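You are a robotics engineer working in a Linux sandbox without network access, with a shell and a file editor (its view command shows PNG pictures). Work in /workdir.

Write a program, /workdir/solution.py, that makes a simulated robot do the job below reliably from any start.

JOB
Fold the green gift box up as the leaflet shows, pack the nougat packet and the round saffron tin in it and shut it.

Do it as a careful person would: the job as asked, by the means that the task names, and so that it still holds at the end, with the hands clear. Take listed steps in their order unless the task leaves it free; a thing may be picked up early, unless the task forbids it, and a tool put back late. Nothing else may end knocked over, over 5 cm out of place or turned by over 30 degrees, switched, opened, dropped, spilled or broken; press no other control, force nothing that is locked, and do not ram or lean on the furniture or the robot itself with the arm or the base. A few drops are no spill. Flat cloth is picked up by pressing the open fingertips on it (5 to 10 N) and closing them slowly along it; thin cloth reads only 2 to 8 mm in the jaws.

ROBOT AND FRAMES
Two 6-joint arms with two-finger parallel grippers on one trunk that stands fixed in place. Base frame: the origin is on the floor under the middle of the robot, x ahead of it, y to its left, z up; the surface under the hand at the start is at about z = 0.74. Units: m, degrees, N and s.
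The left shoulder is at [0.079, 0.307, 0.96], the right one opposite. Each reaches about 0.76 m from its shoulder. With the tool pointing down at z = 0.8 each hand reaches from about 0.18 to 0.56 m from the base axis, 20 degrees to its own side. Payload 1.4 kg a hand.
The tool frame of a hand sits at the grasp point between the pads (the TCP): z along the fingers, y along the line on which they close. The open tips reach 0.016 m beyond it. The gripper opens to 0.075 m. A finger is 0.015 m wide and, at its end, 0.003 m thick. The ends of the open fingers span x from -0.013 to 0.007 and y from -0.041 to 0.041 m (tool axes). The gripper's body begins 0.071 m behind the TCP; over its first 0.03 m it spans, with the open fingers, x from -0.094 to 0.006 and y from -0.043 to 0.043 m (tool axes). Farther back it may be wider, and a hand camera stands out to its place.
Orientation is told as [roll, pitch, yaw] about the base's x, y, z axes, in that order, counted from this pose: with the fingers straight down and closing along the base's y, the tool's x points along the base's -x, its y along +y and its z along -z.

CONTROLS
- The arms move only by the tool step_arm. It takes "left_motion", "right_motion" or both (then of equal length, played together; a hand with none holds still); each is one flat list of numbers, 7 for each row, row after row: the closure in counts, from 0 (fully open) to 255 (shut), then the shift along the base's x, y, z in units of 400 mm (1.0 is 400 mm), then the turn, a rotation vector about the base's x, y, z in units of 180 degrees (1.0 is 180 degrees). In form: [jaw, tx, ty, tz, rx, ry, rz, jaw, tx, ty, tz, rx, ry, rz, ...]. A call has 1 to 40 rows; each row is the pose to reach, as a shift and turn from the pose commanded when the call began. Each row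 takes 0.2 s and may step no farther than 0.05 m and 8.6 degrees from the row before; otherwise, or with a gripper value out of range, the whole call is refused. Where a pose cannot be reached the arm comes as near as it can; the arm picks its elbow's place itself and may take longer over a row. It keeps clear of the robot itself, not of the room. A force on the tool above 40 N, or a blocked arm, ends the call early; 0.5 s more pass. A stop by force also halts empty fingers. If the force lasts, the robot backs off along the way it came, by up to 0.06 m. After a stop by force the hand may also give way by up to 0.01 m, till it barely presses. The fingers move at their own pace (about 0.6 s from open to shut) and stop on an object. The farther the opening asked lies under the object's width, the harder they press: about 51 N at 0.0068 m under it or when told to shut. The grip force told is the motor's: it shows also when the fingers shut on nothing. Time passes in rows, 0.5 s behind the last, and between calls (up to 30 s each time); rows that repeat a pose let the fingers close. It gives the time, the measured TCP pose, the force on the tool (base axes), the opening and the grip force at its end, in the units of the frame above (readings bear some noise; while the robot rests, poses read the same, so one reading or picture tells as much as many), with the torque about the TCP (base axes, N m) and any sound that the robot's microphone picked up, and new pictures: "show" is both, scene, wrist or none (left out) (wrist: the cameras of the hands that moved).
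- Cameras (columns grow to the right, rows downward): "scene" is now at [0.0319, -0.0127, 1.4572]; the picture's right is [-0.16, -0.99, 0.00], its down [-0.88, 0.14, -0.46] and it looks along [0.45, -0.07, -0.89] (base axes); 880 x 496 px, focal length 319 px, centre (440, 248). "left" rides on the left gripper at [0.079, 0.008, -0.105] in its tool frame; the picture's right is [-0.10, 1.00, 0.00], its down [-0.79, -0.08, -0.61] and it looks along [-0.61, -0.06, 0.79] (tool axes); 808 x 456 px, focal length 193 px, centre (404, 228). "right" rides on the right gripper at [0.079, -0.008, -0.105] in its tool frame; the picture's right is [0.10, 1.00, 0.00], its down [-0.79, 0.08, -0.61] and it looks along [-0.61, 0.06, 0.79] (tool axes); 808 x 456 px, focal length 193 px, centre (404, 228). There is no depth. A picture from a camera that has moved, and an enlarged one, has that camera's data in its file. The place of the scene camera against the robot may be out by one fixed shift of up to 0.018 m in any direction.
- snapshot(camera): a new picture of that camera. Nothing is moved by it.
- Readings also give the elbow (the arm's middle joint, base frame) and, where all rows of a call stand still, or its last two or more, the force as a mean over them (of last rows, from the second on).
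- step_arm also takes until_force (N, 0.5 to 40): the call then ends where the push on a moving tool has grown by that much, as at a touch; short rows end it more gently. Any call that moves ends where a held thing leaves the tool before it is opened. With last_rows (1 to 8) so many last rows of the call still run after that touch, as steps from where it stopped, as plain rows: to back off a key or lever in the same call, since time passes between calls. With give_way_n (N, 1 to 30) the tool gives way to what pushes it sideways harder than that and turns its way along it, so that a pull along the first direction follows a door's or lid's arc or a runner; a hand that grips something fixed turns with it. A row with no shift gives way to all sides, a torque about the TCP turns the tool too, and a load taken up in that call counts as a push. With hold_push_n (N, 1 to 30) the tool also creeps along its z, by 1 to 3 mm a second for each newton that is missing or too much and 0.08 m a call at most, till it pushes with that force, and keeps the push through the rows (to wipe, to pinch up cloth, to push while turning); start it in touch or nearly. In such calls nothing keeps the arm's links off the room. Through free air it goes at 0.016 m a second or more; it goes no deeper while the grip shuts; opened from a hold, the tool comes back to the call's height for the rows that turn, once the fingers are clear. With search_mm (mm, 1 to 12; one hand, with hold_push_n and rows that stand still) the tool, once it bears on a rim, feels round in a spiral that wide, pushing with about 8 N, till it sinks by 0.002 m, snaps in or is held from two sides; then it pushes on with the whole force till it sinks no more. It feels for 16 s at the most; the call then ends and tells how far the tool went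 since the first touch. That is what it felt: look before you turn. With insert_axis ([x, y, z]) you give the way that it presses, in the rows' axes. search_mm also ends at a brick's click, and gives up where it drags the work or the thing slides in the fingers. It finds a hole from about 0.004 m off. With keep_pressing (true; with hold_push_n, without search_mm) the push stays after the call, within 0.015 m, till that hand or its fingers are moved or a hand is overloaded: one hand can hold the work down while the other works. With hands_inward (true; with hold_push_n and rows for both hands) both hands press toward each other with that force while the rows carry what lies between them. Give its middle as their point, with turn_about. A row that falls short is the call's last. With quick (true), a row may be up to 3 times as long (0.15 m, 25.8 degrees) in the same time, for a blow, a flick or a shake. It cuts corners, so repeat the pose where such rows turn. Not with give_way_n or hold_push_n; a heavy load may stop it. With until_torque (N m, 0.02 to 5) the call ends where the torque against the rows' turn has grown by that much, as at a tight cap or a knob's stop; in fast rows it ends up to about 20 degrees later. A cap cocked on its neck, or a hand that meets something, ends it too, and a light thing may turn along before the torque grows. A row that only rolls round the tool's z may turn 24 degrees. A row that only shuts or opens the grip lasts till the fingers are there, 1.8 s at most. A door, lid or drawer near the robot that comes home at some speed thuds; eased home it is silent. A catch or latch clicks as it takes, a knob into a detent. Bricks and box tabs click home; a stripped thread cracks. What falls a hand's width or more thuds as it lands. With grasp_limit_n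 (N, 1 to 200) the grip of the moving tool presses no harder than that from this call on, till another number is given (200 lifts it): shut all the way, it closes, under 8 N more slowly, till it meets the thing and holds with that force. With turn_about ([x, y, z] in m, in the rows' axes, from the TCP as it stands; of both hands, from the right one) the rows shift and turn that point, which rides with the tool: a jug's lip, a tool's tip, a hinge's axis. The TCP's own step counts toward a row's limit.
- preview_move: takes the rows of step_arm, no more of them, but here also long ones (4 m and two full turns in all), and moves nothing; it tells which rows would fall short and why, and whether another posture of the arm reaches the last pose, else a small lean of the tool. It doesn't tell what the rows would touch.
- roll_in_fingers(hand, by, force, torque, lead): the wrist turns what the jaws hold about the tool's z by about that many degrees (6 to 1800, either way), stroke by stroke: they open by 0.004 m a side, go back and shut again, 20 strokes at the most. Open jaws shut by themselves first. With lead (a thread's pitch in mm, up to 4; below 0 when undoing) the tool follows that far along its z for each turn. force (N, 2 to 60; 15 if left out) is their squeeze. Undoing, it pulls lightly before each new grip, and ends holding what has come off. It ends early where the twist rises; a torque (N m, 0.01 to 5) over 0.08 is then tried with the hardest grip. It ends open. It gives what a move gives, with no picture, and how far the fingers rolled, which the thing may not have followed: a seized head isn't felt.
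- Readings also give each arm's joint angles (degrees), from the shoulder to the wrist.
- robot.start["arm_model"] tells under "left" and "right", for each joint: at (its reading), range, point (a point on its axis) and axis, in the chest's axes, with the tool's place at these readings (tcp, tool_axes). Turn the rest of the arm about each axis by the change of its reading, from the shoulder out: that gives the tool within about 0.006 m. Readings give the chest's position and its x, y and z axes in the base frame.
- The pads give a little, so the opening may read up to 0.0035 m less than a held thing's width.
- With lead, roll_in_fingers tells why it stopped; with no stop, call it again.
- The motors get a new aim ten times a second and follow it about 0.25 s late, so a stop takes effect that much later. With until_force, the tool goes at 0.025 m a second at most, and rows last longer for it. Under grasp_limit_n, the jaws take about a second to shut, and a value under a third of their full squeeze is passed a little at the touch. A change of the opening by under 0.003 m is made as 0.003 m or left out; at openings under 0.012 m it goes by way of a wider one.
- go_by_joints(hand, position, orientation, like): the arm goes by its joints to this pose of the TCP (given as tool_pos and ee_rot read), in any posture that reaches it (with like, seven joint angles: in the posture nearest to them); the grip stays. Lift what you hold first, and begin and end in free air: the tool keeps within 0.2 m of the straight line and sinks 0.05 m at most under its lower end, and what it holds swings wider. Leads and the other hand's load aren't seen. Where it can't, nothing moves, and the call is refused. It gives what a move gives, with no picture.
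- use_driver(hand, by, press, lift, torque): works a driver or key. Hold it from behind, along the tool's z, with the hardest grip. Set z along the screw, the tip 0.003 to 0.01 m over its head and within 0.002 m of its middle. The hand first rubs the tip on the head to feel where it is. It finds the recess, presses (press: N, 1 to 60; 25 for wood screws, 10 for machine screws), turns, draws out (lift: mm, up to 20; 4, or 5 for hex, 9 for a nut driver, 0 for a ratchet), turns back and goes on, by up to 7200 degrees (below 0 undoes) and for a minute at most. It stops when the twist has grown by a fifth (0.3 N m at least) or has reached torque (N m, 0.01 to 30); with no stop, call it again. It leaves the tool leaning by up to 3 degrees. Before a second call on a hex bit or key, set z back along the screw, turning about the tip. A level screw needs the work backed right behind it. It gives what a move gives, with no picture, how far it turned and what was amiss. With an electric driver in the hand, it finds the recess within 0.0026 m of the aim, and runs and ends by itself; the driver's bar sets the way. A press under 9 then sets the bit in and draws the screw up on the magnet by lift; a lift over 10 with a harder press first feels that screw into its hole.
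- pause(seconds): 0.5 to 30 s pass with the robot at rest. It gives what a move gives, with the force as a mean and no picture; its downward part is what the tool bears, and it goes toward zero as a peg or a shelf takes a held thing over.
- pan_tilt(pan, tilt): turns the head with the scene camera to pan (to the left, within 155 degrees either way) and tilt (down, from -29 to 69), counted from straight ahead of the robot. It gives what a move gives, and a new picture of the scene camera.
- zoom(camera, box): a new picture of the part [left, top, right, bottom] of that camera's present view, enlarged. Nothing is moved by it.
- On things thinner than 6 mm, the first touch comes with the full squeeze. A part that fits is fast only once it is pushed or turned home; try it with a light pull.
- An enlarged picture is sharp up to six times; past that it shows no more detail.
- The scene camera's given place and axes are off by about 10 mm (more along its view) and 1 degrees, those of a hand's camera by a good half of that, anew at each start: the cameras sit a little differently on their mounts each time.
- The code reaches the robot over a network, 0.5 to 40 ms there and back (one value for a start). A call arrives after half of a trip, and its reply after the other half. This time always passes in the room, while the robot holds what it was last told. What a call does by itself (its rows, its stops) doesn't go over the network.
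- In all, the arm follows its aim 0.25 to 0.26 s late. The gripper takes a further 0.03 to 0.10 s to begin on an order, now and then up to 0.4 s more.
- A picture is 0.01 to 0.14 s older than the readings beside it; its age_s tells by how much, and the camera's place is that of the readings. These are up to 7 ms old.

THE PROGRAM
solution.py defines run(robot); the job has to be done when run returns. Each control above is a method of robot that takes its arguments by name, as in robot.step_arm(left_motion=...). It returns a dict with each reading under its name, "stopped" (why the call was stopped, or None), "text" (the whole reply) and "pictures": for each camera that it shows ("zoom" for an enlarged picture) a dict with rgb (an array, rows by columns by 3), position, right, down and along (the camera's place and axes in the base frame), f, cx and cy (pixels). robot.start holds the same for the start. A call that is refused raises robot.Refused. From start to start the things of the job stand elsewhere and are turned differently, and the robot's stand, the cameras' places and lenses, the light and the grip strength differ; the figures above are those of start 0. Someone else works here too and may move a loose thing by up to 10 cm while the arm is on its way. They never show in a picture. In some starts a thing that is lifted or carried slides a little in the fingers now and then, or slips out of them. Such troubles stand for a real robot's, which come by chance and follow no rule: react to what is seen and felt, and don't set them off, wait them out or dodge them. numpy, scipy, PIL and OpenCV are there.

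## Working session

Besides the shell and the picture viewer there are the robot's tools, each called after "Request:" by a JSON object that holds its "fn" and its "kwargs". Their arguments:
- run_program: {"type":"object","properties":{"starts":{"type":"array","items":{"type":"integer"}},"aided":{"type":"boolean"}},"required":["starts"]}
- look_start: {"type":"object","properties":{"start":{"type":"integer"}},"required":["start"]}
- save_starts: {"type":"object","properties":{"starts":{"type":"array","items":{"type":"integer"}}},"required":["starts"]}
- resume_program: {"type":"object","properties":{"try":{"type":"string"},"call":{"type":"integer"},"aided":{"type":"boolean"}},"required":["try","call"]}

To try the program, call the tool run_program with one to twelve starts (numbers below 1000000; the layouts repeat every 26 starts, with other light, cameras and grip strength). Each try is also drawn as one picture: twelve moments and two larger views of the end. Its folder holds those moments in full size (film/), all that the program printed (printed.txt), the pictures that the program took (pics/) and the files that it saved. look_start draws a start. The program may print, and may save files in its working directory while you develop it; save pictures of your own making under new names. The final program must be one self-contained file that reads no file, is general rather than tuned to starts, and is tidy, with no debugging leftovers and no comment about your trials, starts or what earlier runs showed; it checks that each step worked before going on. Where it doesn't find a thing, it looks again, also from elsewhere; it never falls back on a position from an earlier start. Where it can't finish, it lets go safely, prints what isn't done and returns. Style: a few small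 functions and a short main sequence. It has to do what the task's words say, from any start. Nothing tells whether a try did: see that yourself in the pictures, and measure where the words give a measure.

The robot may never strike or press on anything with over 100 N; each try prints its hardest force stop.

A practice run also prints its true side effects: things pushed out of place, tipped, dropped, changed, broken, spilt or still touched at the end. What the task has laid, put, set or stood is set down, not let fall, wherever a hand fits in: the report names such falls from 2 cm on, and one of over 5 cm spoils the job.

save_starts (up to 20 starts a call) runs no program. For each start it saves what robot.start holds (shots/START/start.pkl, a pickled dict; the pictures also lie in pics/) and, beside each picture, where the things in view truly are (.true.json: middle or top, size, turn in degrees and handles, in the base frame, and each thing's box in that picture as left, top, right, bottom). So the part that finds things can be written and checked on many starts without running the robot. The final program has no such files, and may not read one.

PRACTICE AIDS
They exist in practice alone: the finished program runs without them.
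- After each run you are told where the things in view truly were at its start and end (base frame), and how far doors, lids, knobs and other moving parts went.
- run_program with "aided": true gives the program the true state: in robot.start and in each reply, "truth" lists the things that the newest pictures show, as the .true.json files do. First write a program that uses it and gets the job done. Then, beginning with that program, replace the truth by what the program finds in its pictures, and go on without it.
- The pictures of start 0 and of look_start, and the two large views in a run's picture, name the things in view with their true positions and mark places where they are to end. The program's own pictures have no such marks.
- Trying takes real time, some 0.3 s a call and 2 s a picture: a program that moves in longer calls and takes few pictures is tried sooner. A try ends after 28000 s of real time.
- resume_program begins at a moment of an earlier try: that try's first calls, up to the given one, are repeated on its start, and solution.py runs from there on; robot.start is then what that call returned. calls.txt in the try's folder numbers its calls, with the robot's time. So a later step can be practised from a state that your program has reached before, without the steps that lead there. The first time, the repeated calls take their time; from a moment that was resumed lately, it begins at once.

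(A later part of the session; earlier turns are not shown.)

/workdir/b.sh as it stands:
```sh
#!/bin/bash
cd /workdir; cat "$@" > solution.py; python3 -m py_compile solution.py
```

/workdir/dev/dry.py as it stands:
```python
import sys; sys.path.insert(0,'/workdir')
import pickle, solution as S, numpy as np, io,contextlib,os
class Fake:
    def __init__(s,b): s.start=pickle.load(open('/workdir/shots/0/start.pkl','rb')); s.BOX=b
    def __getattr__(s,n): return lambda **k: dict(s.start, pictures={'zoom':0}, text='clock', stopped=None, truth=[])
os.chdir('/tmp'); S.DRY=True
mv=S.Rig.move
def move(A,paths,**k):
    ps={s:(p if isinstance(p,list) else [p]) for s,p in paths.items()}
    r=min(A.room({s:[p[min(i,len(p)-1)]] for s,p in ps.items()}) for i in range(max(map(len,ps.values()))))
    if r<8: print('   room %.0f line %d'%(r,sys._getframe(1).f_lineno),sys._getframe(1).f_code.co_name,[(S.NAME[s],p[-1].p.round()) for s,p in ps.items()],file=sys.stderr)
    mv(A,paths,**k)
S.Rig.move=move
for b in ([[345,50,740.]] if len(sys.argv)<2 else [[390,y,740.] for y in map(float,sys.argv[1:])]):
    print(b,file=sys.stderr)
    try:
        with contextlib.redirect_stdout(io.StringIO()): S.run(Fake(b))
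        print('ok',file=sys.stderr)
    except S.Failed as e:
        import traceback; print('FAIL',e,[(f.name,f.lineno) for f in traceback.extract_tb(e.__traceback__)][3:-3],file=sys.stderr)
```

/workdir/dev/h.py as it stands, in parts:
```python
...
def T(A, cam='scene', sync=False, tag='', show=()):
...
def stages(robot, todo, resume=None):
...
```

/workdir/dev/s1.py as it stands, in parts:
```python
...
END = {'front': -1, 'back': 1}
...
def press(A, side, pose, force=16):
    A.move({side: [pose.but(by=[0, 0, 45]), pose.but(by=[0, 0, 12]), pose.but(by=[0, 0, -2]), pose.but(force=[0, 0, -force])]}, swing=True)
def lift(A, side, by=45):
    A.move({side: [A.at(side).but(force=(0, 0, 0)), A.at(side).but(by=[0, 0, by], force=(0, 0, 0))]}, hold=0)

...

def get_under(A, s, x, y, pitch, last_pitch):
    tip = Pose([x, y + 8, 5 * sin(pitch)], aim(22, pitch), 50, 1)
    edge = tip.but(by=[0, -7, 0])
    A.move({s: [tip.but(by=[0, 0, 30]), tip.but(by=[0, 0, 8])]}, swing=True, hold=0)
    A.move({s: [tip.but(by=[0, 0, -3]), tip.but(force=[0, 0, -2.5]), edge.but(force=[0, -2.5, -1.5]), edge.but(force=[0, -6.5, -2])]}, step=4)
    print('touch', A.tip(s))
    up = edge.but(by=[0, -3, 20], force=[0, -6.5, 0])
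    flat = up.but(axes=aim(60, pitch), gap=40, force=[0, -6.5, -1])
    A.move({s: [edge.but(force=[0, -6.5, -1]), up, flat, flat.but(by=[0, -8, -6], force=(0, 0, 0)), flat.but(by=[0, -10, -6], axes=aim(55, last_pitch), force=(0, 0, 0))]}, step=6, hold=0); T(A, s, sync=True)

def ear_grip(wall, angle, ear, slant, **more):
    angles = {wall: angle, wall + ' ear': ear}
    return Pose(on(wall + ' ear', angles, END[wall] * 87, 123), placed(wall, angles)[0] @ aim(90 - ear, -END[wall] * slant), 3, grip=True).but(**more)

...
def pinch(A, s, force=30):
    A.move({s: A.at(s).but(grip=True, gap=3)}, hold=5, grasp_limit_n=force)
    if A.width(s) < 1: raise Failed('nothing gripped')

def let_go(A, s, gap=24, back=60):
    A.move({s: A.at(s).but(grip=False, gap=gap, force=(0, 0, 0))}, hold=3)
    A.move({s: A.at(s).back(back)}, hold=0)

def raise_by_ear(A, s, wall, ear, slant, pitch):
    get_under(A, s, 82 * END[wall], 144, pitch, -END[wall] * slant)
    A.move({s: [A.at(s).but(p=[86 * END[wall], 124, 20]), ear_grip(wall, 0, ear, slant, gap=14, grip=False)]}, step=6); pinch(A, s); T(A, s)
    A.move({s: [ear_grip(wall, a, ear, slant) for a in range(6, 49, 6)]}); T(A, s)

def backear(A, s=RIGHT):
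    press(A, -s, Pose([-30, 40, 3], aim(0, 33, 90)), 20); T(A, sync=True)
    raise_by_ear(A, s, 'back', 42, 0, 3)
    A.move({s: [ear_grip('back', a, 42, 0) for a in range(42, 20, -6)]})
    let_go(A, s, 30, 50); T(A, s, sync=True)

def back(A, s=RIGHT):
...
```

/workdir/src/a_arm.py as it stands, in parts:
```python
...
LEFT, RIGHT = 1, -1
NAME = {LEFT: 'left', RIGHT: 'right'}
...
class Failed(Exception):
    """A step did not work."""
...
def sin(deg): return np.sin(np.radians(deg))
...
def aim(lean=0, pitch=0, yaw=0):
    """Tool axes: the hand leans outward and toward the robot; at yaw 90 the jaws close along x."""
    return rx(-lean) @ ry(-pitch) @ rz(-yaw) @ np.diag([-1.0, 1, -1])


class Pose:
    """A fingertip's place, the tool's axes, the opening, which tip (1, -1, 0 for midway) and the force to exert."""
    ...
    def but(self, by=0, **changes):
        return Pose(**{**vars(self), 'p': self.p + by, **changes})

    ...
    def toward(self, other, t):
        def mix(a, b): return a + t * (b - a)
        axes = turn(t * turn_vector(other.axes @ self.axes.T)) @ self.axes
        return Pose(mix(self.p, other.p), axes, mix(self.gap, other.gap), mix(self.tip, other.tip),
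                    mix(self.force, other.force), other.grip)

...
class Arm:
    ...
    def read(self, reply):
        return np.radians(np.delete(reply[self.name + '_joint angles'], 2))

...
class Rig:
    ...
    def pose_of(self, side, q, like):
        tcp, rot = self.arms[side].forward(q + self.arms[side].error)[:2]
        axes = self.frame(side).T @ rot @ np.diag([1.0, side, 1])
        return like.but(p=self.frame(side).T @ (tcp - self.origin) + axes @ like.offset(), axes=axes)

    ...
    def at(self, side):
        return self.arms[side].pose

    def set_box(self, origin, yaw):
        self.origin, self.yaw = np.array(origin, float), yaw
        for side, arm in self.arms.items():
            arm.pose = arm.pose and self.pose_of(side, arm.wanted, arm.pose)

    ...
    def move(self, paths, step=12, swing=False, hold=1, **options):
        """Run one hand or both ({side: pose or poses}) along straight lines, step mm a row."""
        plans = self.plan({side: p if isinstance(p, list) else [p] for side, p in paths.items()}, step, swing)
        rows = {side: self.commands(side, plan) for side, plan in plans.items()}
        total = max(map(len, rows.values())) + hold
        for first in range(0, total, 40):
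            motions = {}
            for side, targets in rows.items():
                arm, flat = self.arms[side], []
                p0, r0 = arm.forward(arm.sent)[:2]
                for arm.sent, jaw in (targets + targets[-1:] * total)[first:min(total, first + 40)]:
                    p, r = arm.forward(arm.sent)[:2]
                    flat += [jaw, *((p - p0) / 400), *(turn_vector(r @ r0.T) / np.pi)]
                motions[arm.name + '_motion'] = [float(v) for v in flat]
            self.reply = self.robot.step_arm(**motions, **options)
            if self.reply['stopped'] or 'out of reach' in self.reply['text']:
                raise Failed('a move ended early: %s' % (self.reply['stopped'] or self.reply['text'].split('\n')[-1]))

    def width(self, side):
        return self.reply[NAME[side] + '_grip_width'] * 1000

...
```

Request:
{"fn": "resume_program", "kwargs": {"try": "033_start0", "call": 13, "aided": true}}

```text
start 0: the program ran to its end; ended at 49 s after 8 calls; force stops 0; side effects: gift box is still touched; picture: runs/046_start0/film.png
truly, at the start (base frame, m): green gift box middle [0.345, 0.05, 0.741], turned -90.0 degrees; nougat packet middle [0.385, -0.315, 0.756], turned -75.0 degrees; green gift box inside top [0.349, 0.05, 0.743], turned -90.0 degrees; round saffron tin middle [0.296, -0.338, 0.756], turned -75.0 degrees; sweets board middle [0.339, -0.327, 0.744], turned -75.0 degrees; green gift box left inner wall middle [0.345, 0.238, 0.741], turned to 0.0 degrees (shut 90.0, open 0.0); green gift box left wall top middle [0.345, 0.206, 0.741], turned to 0.0 degrees (shut 90.0, open 0.0); green gift box right inner wall middle [0.345, -0.138, 0.741], turned to 0.0 degrees (shut 90.0, open 0.0);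 green gift box left outer wall middle [0.345, 0.173, 0.741], turned to -0.0 degrees (shut 90.0, open 0.0); green gift box right wall top middle [0.345, -0.106, 0.741], turned to 0.0 degrees (shut 90.0, open 0.0); green gift box left front ear middle [0.26, 0.165, 0.741], turned to -0.0 degrees (shut 90.0, open 0.0); green gift box right outer wall middle [0.345, -0.073, 0.741], turned to -0.0 degrees (shut 90.0, open 0.0); green gift box left back ear middle [0.43, 0.165, 0.741], turned to 0.0 degrees (shut 90.0, open 0.0); green gift box right back ear middle [0.43, -0.065, 0.741], turned to 0.0 degrees (shut 90.0, open 0.0); green gift box right front ear middle [0.26, -0.065, 0.741], turned to -0.0 degrees (shut 90.0, open 0.0); green gift box right lid wing middle [0.516, -0.054, 0.741], turned to 0.0 degrees (shut 90.0, open 0.0)
truly, at the end (base frame, m): green gift box middle [0.384, 0.132, 0.741], turned -91.0 degrees; nougat packet middle [0.385, -0.315, 0.756], turned -75.0 degrees; green gift box inside top [0.388, 0.132, 0.743], turned -91.0 degrees; round saffron tin middle [0.296, -0.338, 0.756], turned -75.0 degrees; green gift box right back ear middle [0.467, 0.016, 0.742], turned to 0.7 degrees (shut 90.0, open 0.0); green gift box front wall middle [0.298, 0.133, 0.742], turned to 0.0 degrees (shut 90.0, open 0.0); green gift box left front ear middle [0.301, 0.248, 0.742], turned to 0.0 degrees (shut 90.0, open 0.0); green gift box right lid wing middle [0.553, 0.025, 0.742], turned to 0.0 degrees (shut 90.0, open 0.0); green gift box left outer wall middle [0.386, 0.255, 0.742], turned to 0.0 degrees (shut 90.0, open 0.0); green gift box right outer wall middle [0.382, 0.009, 0.742], turned to 0.0 degrees (shut 90.0, open 0.0); green gift box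 right wall top middle [0.381, -0.024, 0.742], turned to 0.0 degrees (shut 90.0, open 0.0); green gift box right inner wall middle [0.381, -0.056, 0.742], turned to -0.0 degrees (shut 90.0, open 0.0); green gift box left wall top middle [0.387, 0.288, 0.742], turned to -0.0 degrees (shut 90.0, open 0.0); green gift box back wall middle [0.47, 0.13, 0.742], turned to 0.0 degrees (shut 90.0, open 0.0); green gift box left back ear middle [0.471, 0.245, 0.742], turned to 0.0 degrees (shut 90.0, open 0.0); green gift box lid middle [0.554, 0.129, 0.742], turned to -0.0 degrees (shut 90.0, open 0.0)
truly, parts that move: green gift box left inner wall turns from 90 (shut) to 0 (open) degrees: 0 at the start, 0 to 0 on the way, -0 at the end; green gift box left wall top turns from 90 (shut) to 0 (open) degrees: 0 at the start, 0 to 0 on the way, -0 at the end; green gift box right inner wall turns from 90 (shut) to 0 (open) degrees: 0 at the start, 0 to 0 on the way, -0 at the end; green gift box left outer wall turns from 90 (shut) to 0 (open) degrees: -0 at the start, -0 to -0 on the way, 0 at the end; green gift box right wall top turns from 90 (shut) to 0 (open) degrees: 0 at the start, 0 to 0 on the way, 0 at the end; green gift box left front ear turns from 90 (shut) to 0 (open) degrees: -0 at the start, -0 to -0 on the way, 0 at the end; green gift box right outer wall turns from 90 (shut) to 0 (open) degrees: -0 at the start, -0 to -0 on the way, 0 at the end; green gift box left back ear turns from 90 (shut) to 0 (open) degrees: 0 at the start, 0 to 0 on the way, 0 at the end
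T15  box [4. 0. 1.] 0.0 tilt 0 | l[-8.  6. -3.] w0 r[-1. -1. -1.] w0
touch [ 80.6 141.   -0.9]
T19  box [0. 2. 1.] 2.0 tilt 0 | l[-9.  6. -3.] w0 r[ 5. -3.  2.] w41
FAILED nothing gripped [('backear', 416), ('raise_by_ear', 411)]
```

```bash
cd /workdir; cat > dev/x1.py <<'EOF'

def Z(A, s, tag=''):
    r = A.robot.zoom(camera=NAME[s], box=[340, 178, 408, 216])
    e = [t['now'] for t in r['truth'] if t['name'].endswith(NAME[s] + ' back ear')]
    print(tag, A.tip(s).round(1), A.at(s).p.round(1), e, np.round(A.reply[NAME[s] + '_ft_force'], 1))

def test(A, s=RIGHT):
    press(A, -s, Pose([-30, 40, 3], aim(0, 33, 90)), 20); T(A, sync=True)
    x, y, pitch = 82, 144, 3
    tip = Pose([x, y + 8, 5 * sin(pitch)], aim(22, pitch), 50, 1)
    edge = tip.but(by=[0, -7, 0])
    A.move({s: [tip.but(by=[0, 0, 30]), tip.but(by=[0, 0, 8])]}, swing=True, hold=0)
    A.move({s: [tip.but(by=[0, 0, -3]), tip.but(force=[0, 0, -2.5]), edge.but(force=[0, -2.5, -1.5]), edge.but(force=[0, -6.5, -2])]}, step=4); Z(A, s)
    up = edge.but(by=[0, -3, 20], force=[0, -6.5, 0])
    flat = up.but(axes=aim(60, pitch), force=[0, -6.5, -1])
    e = edge.but(force=[0, -6.5, -1])
    for p in [e, e.toward(up, .25), e.toward(up, .5), e.toward(up, .75), up] + [up.toward(flat, t) for t in (.15, .3, .45, .6, .8, 1)]:
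        A.move({s: p}, step=6, hold=0); Z(A, s)

def run(robot):
    stages(robot, [test], ('033_start0', 'slide'))
EOF
./b.sh src/a_arm.py src/b_card.py dev/h.py dev/s1.py dev/x1.py
```

```text
(no output)
```

Request:
{"fn": "resume_program", "kwargs": {"try": "033_start0", "call": 13, "aided": true}}

```text
start 0: the program ran to its end; ended at 50 s after 27 calls; force stops 0; side effects: gift box is still touched; picture: runs/047_start0/film.png
truly, at the start (base frame, m): green gift box middle [0.345, 0.05, 0.741], turned -90.0 degrees; nougat packet middle [0.385, -0.315, 0.756], turned -75.0 degrees; green gift box inside top [0.349, 0.05, 0.743], turned -90.0 degrees; round saffron tin middle [0.296, -0.338, 0.756], turned -75.0 degrees; sweets board middle [0.339, -0.327, 0.744], turned -75.0 degrees; green gift box left inner wall middle [0.345, 0.238, 0.741], turned to 0.0 degrees (shut 90.0, open 0.0); green gift box left wall top middle [0.345, 0.206, 0.741], turned to 0.0 degrees (shut 90.0, open 0.0); green gift box right inner wall middle [0.345, -0.138, 0.741], turned to 0.0 degrees (shut 90.0, open 0.0); green gift box left outer wall middle [0.345, 0.173, 0.741], turned to -0.0 degrees (shut 90.0, open 0.0); green gift box right wall top middle [0.345, -0.106, 0.741], turned to 0.0 degrees (shut 90.0, open 0.0); green gift box left front ear middle [0.26, 0.165, 0.741], turned to -0.0 degrees (shut 90.0, open 0.0); green gift box right outer wall middle [0.345, -0.073, 0.741], turned to -0.0 degrees (shut 90.0, open 0.0); green gift box left back ear middle [0.43, 0.165, 0.741], turned to 0.0 degrees (shut 90.0, open 0.0); green gift box right back ear middle [0.43, -0.065, 0.741], turned to 0.0 degrees (shut 90.0, open 0.0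); green gift box right front ear middle [0.26, -0.065, 0.741], turned to -0.0 degrees (shut 90.0, open 0.0); green gift box right lid wing middle [0.516, -0.054, 0.741], turned to 0.0 degrees (shut 90.0, open 0.0)
truly, at the end (base frame, m): green gift box middle [0.384, 0.131, 0.741], turned -92.0 degrees; nougat packet middle [0.385, -0.315, 0.756], turned -75.0 degrees; green gift box inside top [0.388, 0.131, 0.743], turned -92.0 degrees; round saffron tin middle [0.296, -0.338, 0.756], turned -75.0 degrees; green gift box right back ear middle [0.464, 0.013, 0.742], turned to 0.4 degrees (shut 90.0, open 0.0); green gift box front wall middle [0.298, 0.134, 0.742], turned to 0.0 degrees (shut 90.0, open 0.0); green gift box left front ear middle [0.303, 0.248, 0.742], turned to 0.0 degrees (shut 90.0, open 0.0); green gift box right outer wall middle [0.379, 0.008, 0.742], turned to 0.0 degrees (shut 90.0, open 0.0); green gift box right wall top middle [0.378, -0.025, 0.742], turned to 0.0 degrees (shut 90.0, open 0.0); green gift box left outer wall middle [0.388, 0.254, 0.742], turned to 0.0 degrees (shut 90.0, open 0.0); green gift box right inner wall middle [0.377, -0.057, 0.742], turned to -0.0 degrees (shut 90.0, open 0.0); green gift box right lid wing middle [0.551, 0.021, 0.742], turned to 0.0 degrees (shut 90.0, open 0.0); green gift box left wall top middle [0.389, 0.286, 0.742], turned to -0.0 degrees (shut 90.0, open 0.0); green gift box back wall middle [0.47, 0.128, 0.742], turned to 0.0 degrees (shut 90.0, open 0.0); green gift box left back ear middle [0.472, 0.243, 0.742], turned to 0.0 degrees (shut 90.0, open 0.0); green gift box left inner wall middle [0.39, 0.319, 0.742], turned to -0.0 degrees (shut 90.0, open 0.0)
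truly, parts that move: green gift box left inner wall turns from 90 (shut) to 0 (open) degrees: 0 at the start, 0 to 0 on the way, -0 at the end; green gift box left wall top turns from 90 (shut) to 0 (open) degrees: 0 at the start, 0 to 0 on the way, -0 at the end; green gift box right inner wall turns from 90 (shut) to 0 (open) degrees: 0 at the start, 0 to 0 on the way, -0 at the end; green gift box left outer wall turns from 90 (shut) to 0 (open) degrees: -0 at the start, -0 to -0 on the way, 0 at the end; green gift box right wall top turns from 90 (shut) to 0 (open) degrees: 0 at the start, 0 to 0 on the way, 0 at the end; green gift box left front ear turns from 90 (shut) to 0 (open) degrees: -0 at the start, -0 to -0 on the way, 0 at the end; green gift box right outer wall turns from 90 (shut) to 0 (open) degrees: -0 at the start, -0 to -0 on the way, 0 at the end; green gift box left back ear turns from 90 (shut) to 0 (open) degrees: 0 at the start, 0 to 0 on the way, 0 at the end
T15  box [4. 0. 1.] 0.0 tilt 0 | l[-8.  6. -3.] w0 r[-1. -1. -1.] w0
 [ 79.8 141.4  -0.9] [ 82.  145.    0.3] [-0.0] [-4.1 -7.1  2.9]
 [ 80.4 141.   -0.5] [ 82.  145.    0.3] [-0.0] [-1.8 -6.4  2.6]
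 [ 80.6 140.9   1.1] [ 82.  144.2   5.3] [0.2] [-2.2 -5.  -3. ]
 [ 81.3 140.4   4.7] [ 82.  143.5  10.3] [3.4] [ 1.  -3.4 -2.5]
 [ 80.3 112.3  23. ] [ 82.  142.8  15.3] [0.4] [ 0.4 -0.8 -2.3]
 [ 84.  109.2  28.1] [ 82.  142.   20.3] [0.4] [ 0.3  0.6 -1.5]
 [ 82.4 113.3  28.2] [ 82.  142.   20.3] [0.4] [ 4.2  1.4 -1. ]
 [ 79.7 116.3  27. ] [ 82.  142.   20.3] [0.4] [ 3.2  1.5 -1.5]
 [ 78.  118.9  26.2] [ 82.  142.   20.3] [0.4] [ 4.   1.6 -1.4]
 [ 76.2 122.1  25.9] [ 82.  142.   20.3] [0.4] [ 4.1  1.2 -2.1]
 [ 74.1 125.9  23.1] [ 82.  142.   20.3] [0.4] [ 0.2 -0.5  0.6]
 [ 73.9 130.3  18.2] [ 82.  142.   20.3] [0.4] [ 0.4 -0.3  1.9]
== test ends at call 40
```

```bash
cd /workdir; python3 - <<'EOF'
import glob,cv2,numpy as np
d=sorted(glob.glob('runs/*'))[-1]; fs=sorted(glob.glob(d+'/pics/*zoom.png'))[-12:]
ims=[cv2.resize((255*(cv2.imread(f)/255.)**0.55).astype('uint8'),(400,225),interpolation=cv2.INTER_AREA) for f in fs]
cv2.imwrite('pics/a.png',np.vstack([np.hstack(ims[i:i+4]) for i in (0,4,8)]))
EOF
```

```text
(no output)
```

View /workdir/pics/a.png

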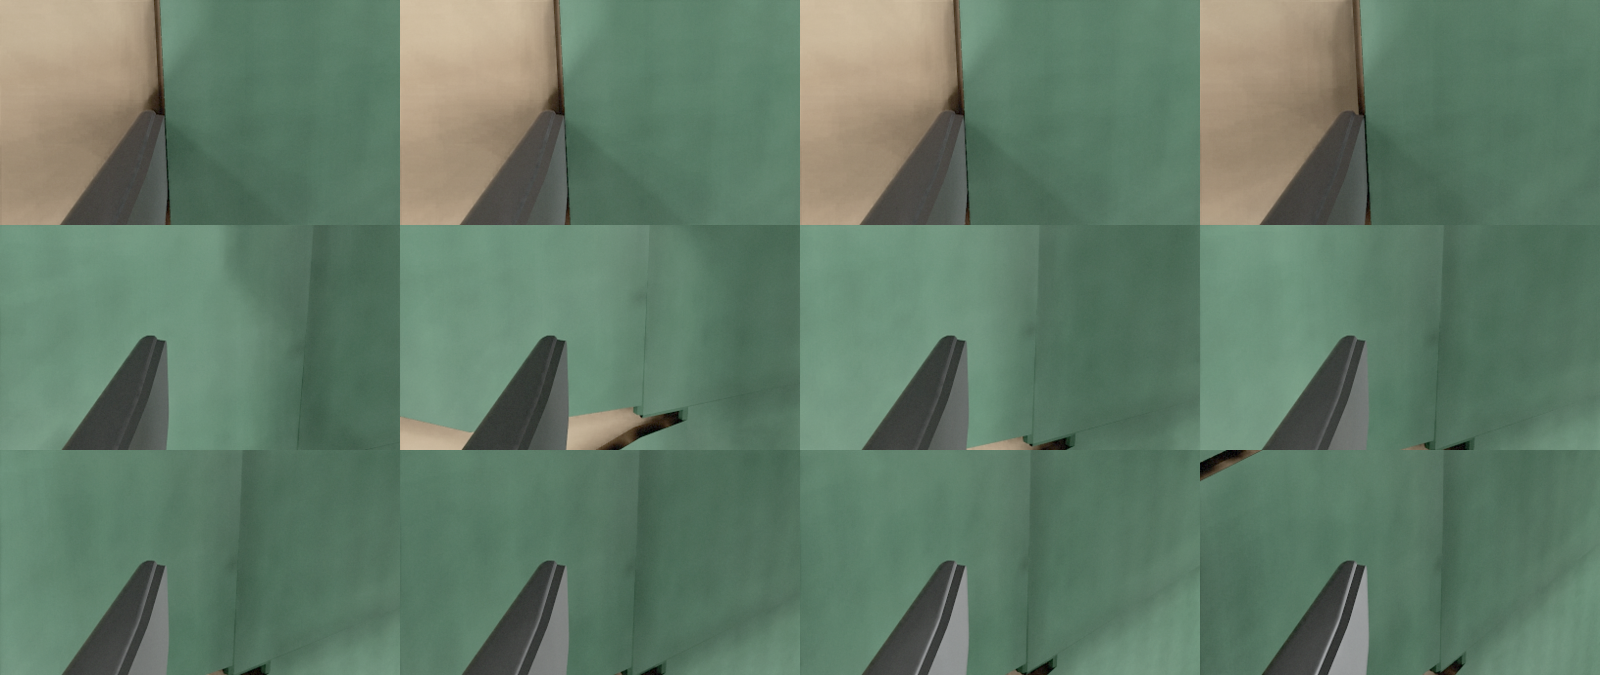

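```bash
cd /workdir; cat > dev/x1.py <<'EOF'

def ang(A, s, name, sync=False):
    r = A.robot.snapshot(camera=NAME[s])
    for t in r['truth']:
        if sync and t['name'] == 'green gift box': A.set_box([t['centre'][0] * 1000, t['centre'][1] * 1000, 740], t['yaw'] + 90)
    return [t['now'] for t in r['truth'] if t['name'].endswith(NAME[s] + ' ' + name)][0]

def trial(A, s, name, x, y, lean, F, step, pitch, top=16):
    z = 5 * sin(pitch)
    tip = Pose([x, y + 8, z], aim(lean, pitch), 75 if lean < 8 else 50, 1)
    A.move({s: [tip.but(by=[0, 0, 25]), tip.but(by=[0, 0, 8])]}, swing=True, hold=0); ang(A, s, name, True)
    edge = tip.but(p=[x, y + 1, z])
    A.move({s: [tip.but(by=[0, 0, -3]), tip.but(force=[0, 0, -2.5]), edge.but(force=[0, -2.5, -1.5]), edge.but(force=[0, -F, -2])]}, step=4)
    o = [round(A.tip(s)[1] - y)]
    up = edge.but(by=[0, -2, top], force=[0, -F, 0])
    A.move({s: [edge.but(force=[0, -F, -1]), up]}, step=step, hold=0); o += [ang(A, s, name), A.tip(s).round()[1:]]
    print(pitch, lean, F, step, *o)
    A.move({s: [A.at(s).but(by=[0, 14, 0], force=(0, 0, 0)), tip.but(by=[0, 5, 25])]}, hold=0)

def test(A, s=RIGHT):
    press(A, -s, Pose([40, 40, 3], aim(10, 15, 40)), 22)
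    for lean, pitch in ((5, 8), (12, 4), (20, 0)):
        for F in (4, 6.5, 9):
            for step in (2, 20):
                try: trial(A, s, 'back ear', 82, 144, lean, F, step, pitch)
                except Failed as e: print(e)
    T(A, sync=True); lift(A, -s)

def run(robot):
    stages(robot, [test], ('033_start0', 'slide'))
EOF
./b.sh src/a_arm.py src/b_card.py dev/h.py dev/s1.py dev/x1.py
```

```text
(no output)
```

Request:
{"fn": "resume_program", "kwargs": {"try": "033_start0", "call": 13, "aided": true}}

```text
start 0: the program ran to its end; ended at 160 s after 107 calls; force stops 0; side effects: none; picture: runs/048_start0/film.png
truly, at the start (base frame, m): green gift box middle [0.345, 0.05, 0.741], turned -90.0 degrees; nougat packet middle [0.385, -0.315, 0.756], turned -75.0 degrees; green gift box inside top [0.349, 0.05, 0.743], turned -90.0 degrees; round saffron tin middle [0.296, -0.338, 0.756], turned -75.0 degrees; sweets board middle [0.339, -0.327, 0.744], turned -75.0 degrees; green gift box left inner wall middle [0.345, 0.238, 0.741], turned to 0.0 degrees (shut 90.0, open 0.0); green gift box left wall top middle [0.345, 0.206, 0.741], turned to 0.0 degrees (shut 90.0, open 0.0); green gift box right inner wall middle [0.345, -0.138, 0.741], turned to 0.0 degrees (shut 90.0, open 0.0); green gift box left outer wall middle [0.345, 0.173, 0.741], turned to -0.0 degrees (shut 90.0, open 0.0); green gift box right wall top middle [0.345, -0.106, 0.741], turned to 0.0 degrees (shut 90.0, open 0.0); green gift box left front ear middle [0.26, 0.165, 0.741], turned to -0.0 degrees (shut 90.0, open 0.0); green gift box right outer wall middle [0.345, -0.073, 0.741], turned to -0.0 degrees (shut 90.0, open 0.0); green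 gift box left back ear middle [0.43, 0.165, 0.741], turned to 0.0 degrees (shut 90.0, open 0.0); green gift box right back ear middle [0.43, -0.065, 0.741], turned to 0.0 degrees (shut 90.0, open 0.0); green gift box right front ear middle [0.26, -0.065, 0.741], turned to -0.0 degrees (shut 90.0, open 0.0); green gift box right lid wing middle [0.516, -0.054, 0.741], turned to 0.0 degrees (shut 90.0, open 0.0)
truly, at the end (base frame, m): green gift box middle [0.379, 0.136, 0.741], turned -91.0 degrees; nougat packet middle [0.385, -0.315, 0.756], turned -75.0 degrees; green gift box inside top [0.383, 0.136, 0.743], turned -91.0 degrees; green gift box right back ear middle [0.461, 0.02, 0.746], turned to 10.3 degrees (shut 90.0, open 0.0); green gift box right outer wall middle [0.376, 0.013, 0.742], turned to 0.1 degrees (shut 90.0, open 0.0); green gift box right wall top middle [0.375, -0.019, 0.742], turned to -0.0 degrees (shut 90.0, open 0.0); green gift box back wall middle [0.465, 0.134, 0.742], turned to 0.0 degrees (shut 90.0, open 0.0); green gift box right inner wall middle [0.374, -0.052, 0.742], turned to -0.0 degrees (shut 90.0, open 0.0); green gift box right lid wing middle [0.548, 0.029, 0.742], turned to 0.0 degrees (shut 90.0, open 0.0); green gift box left back ear middle [0.466, 0.249, 0.742], turned to 0.0 degrees (shut 90.0, open 0.0); green gift box left outer wall middle [0.382, 0.259, 0.742], turned to 0.0 degrees (shut 90.0, open 0.0); green gift box left wall top middle [0.383, 0.292, 0.742], turned to -0.0 degrees (shut 90.0, open 0.0); green gift box front wall middle [0.293, 0.138, 0.742], turned to 0.0 degrees (shut 90.0, open 0.0); green gift box lid middle [0.549, 0.132, 0.742], turned to -0.0 degrees (shut 90.0, open 0.0); green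 gift box left front ear middle [0.297, 0.253, 0.742], turned to 0.0 degrees (shut 90.0, open 0.0); green gift box left lid wing middle [0.553, 0.236, 0.742], turned to 0.0 degrees (shut 90.0, open 0.0)
truly, parts that move: green gift box left inner wall turns from 90 (shut) to 0 (open) degrees: 0 at the start, 0 to 0 on the way, -0 at the end; green gift box left wall top turns from 90 (shut) to 0 (open) degrees: 0 at the start, 0 to 0 on the way, -0 at the end; green gift box right inner wall turns from 90 (shut) to 0 (open) degrees: 0 at the start, 0 to 0 on the way, -0 at the end; green gift box left outer wall turns from 90 (shut) to 0 (open) degrees: -0 at the start, -0 to -0 on the way, 0 at the end; green gift box right wall top turns from 90 (shut) to 0 (open) degrees: 0 at the start, 0 to 0 on the way, -0 at the end; green gift box left front ear turns from 90 (shut) to 0 (open) degrees: -0 at the start, -0 to -0 on the way, 0 at the end; green gift box right outer wall turns from 90 (shut) to 0 (open) degrees: -0 at the start, -0 to 0.1 on the way, 0.1 at the end; green gift box left back ear turns from 90 (shut) to 0 (open) degrees: 0 at the start, 0 to 0 on the way, 0 at the end
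8 5 4 2 -3 20.5 [138.  20.]
8 5 4 20 -3 25.8 [136.  20.]
8 5 6.5 2 -5 26.2 [135.  17.]
  !36 ['right hand out of reach, approached as far as the arm can: row 3 (row 3: the arm would meet the other arm; short by 0.003 m and 0.0 degrees)']
a move ended early: head pan, tilt: [-9.3, 62.6]
  !40 ['right hand out of reach, approached as far as the arm can: row 4 (row 4: the arm would meet the other arm; short by 0.009 m and 1.0 degrees)']
a move ended early: head pan, tilt: [-9.3, 62.6]
8 5 9 20 -5 9.2 [137.   1.]
4 12 4 2 -1 9.5 [138.   0.]
4 12 4 20 11 9.6 [139.   0.]
4 12 6.5 2 7 9.7 [137.   0.]
4 12 6.5 20 10 10.0 [138.   0.]
4 12 9 2 6 10.4 [136.   1.]
4 12 9 20 5 10.4 [135.   1.]
0 20 4 2 13 10.1 [138.  -0.]
0 20 4 20 7 10.2 [138.   0.]
0 20 6.5 2 6 10.1 [135.   1.]
0 20 6.5 20 8 10.2 [136.   1.]
0 20 9 2 1 10.2 [136.   1.]
0 20 9 20 -3 10.3 [136.   1.]
T119  RBE=10 box [0. 0. 1.] 0.0 tilt 0 | l[-10.   3.  -3.] w0 r[ -5.  -4. -25.] w50
== test ends at call 120
```

```bash
cd /workdir; python3 - <<'EOF'
s=open('src/a_arm.py').read()
old=s[s.index("            if self.reply['stopped'] or 'out of reach'"):s.index("    def width(self")]
s=s.replace(old,"""            short = [line for line in self.reply['text'].split('\\n') if 'out of reach' in line]
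            if self.reply['stopped'] or short:
                reason = self.reply['stopped'] or short[0]
                for side in rows:
                    self.restart(side)
                raise Failed('a move ended early: %s' % reason)

    def restart(self, side):
        \"\"\"Command the arm to where it is, so that later moves count from a known pose.\"\"\"
        arm, now = self.arms[side], self.reply
        arm.sent, arm.wanted, arm.lead = arm.read(now), arm.read(now), np.zeros(6)
        arm.pose = self.pose_of(side, arm.wanted, arm.pose.but(force=(0, 0, 0)))
        self.reply = self.robot.go_by_joints(hand=arm.name, position=now[arm.name + '_tool_pos'],
                                             orientation=now[arm.name + '_ee_rot'], like=now[arm.name + '_joint angles'])

""")
open('src/a_arm.py','w').write(s)
s=open('dev/s1.py').read()
a=s.index("def get_under(");b=s.index("def ear_grip")
s=s[:a]+'''def get_under(A, s, x, y, pitch, last_pitch, F=6):
    tip = Pose([x, y + 8, 5 * sin(pitch)], aim(7, pitch), 70, 1)
    edge = tip.but(by=[0, -7, 0])
    A.move({s: [tip.but(by=[0, 0, 30]), tip.but(by=[0, 0, 8])]}, swing=True, hold=0)
    A.move({s: [tip.but(by=[0, 0, -3]), tip.but(force=[0, 0, -2.5]), edge.but(force=[0, -2.5, -1.5]), edge.but(force=[0, -F, -2])]}, step=4)
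    up = edge.but(by=[0, -3, 20], force=[0, -F, 0])
    flat = up.but(axes=aim(60, pitch), gap=40, force=[0, -F, -1])
    A.move({s: [edge.but(force=[0, -F, -1]), up]}, step=6, hold=0); T(A, s, tag='up')
    A.move({s: [flat, flat.but(by=[0, -8, -6], force=(0, 0, 0)), flat.but(by=[0, -10, -6], axes=aim(55, last_pitch), force=(0, 0, 0))]}, step=6, hold=0); T(A, s, sync=True)

'''+s[b:]
a=s.index("def raise_by_ear(");b=s.index("def backear")
s=s[:a]+'''def raise_by_ear(A, s, wall, ear, slant, pitch):
    for attempt in range(4):
        get_under(A, s, 82 * END[wall], 144, pitch, -END[wall] * slant)
        A.move({s: [A.at(s).but(p=[86 * END[wall], 124, 20]), ear_grip(wall, 0, ear, slant, gap=14, grip=False)]}, step=6)
        try: pinch(A, s); break
        except Failed: let_go(A, s, 30, 40)
    else: raise Failed('no ear')
    T(A, s)
    A.move({s: [ear_grip(wall, a, ear, slant) for a in range(6, 49, 6)]}); T(A, s)

'''+s[b:]
s=s.replace("raise_by_ear(A, s, 'back', 42, 0, 3)","raise_by_ear(A, s, 'back', 42, 0, 8)")
open('dev/s1.py','w').write(s)
EOF
./b.sh src/a_arm.py src/b_card.py dev/h.py dev/s1.py; python3 dev/dry.py; python3 dev/dry.py 210
```

```text
[345, 50, 740.0]
ok
[390, 210.0, 740.0]
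   room -99 line 394 get_under [('right', array([ 82., 152.,   9.]))]
FAIL the right hand cannot reach [ 82. 152.  31.] [('backear', 433), ('raise_by_ear', 423), ('get_under', 394), ('move', 12)]
```

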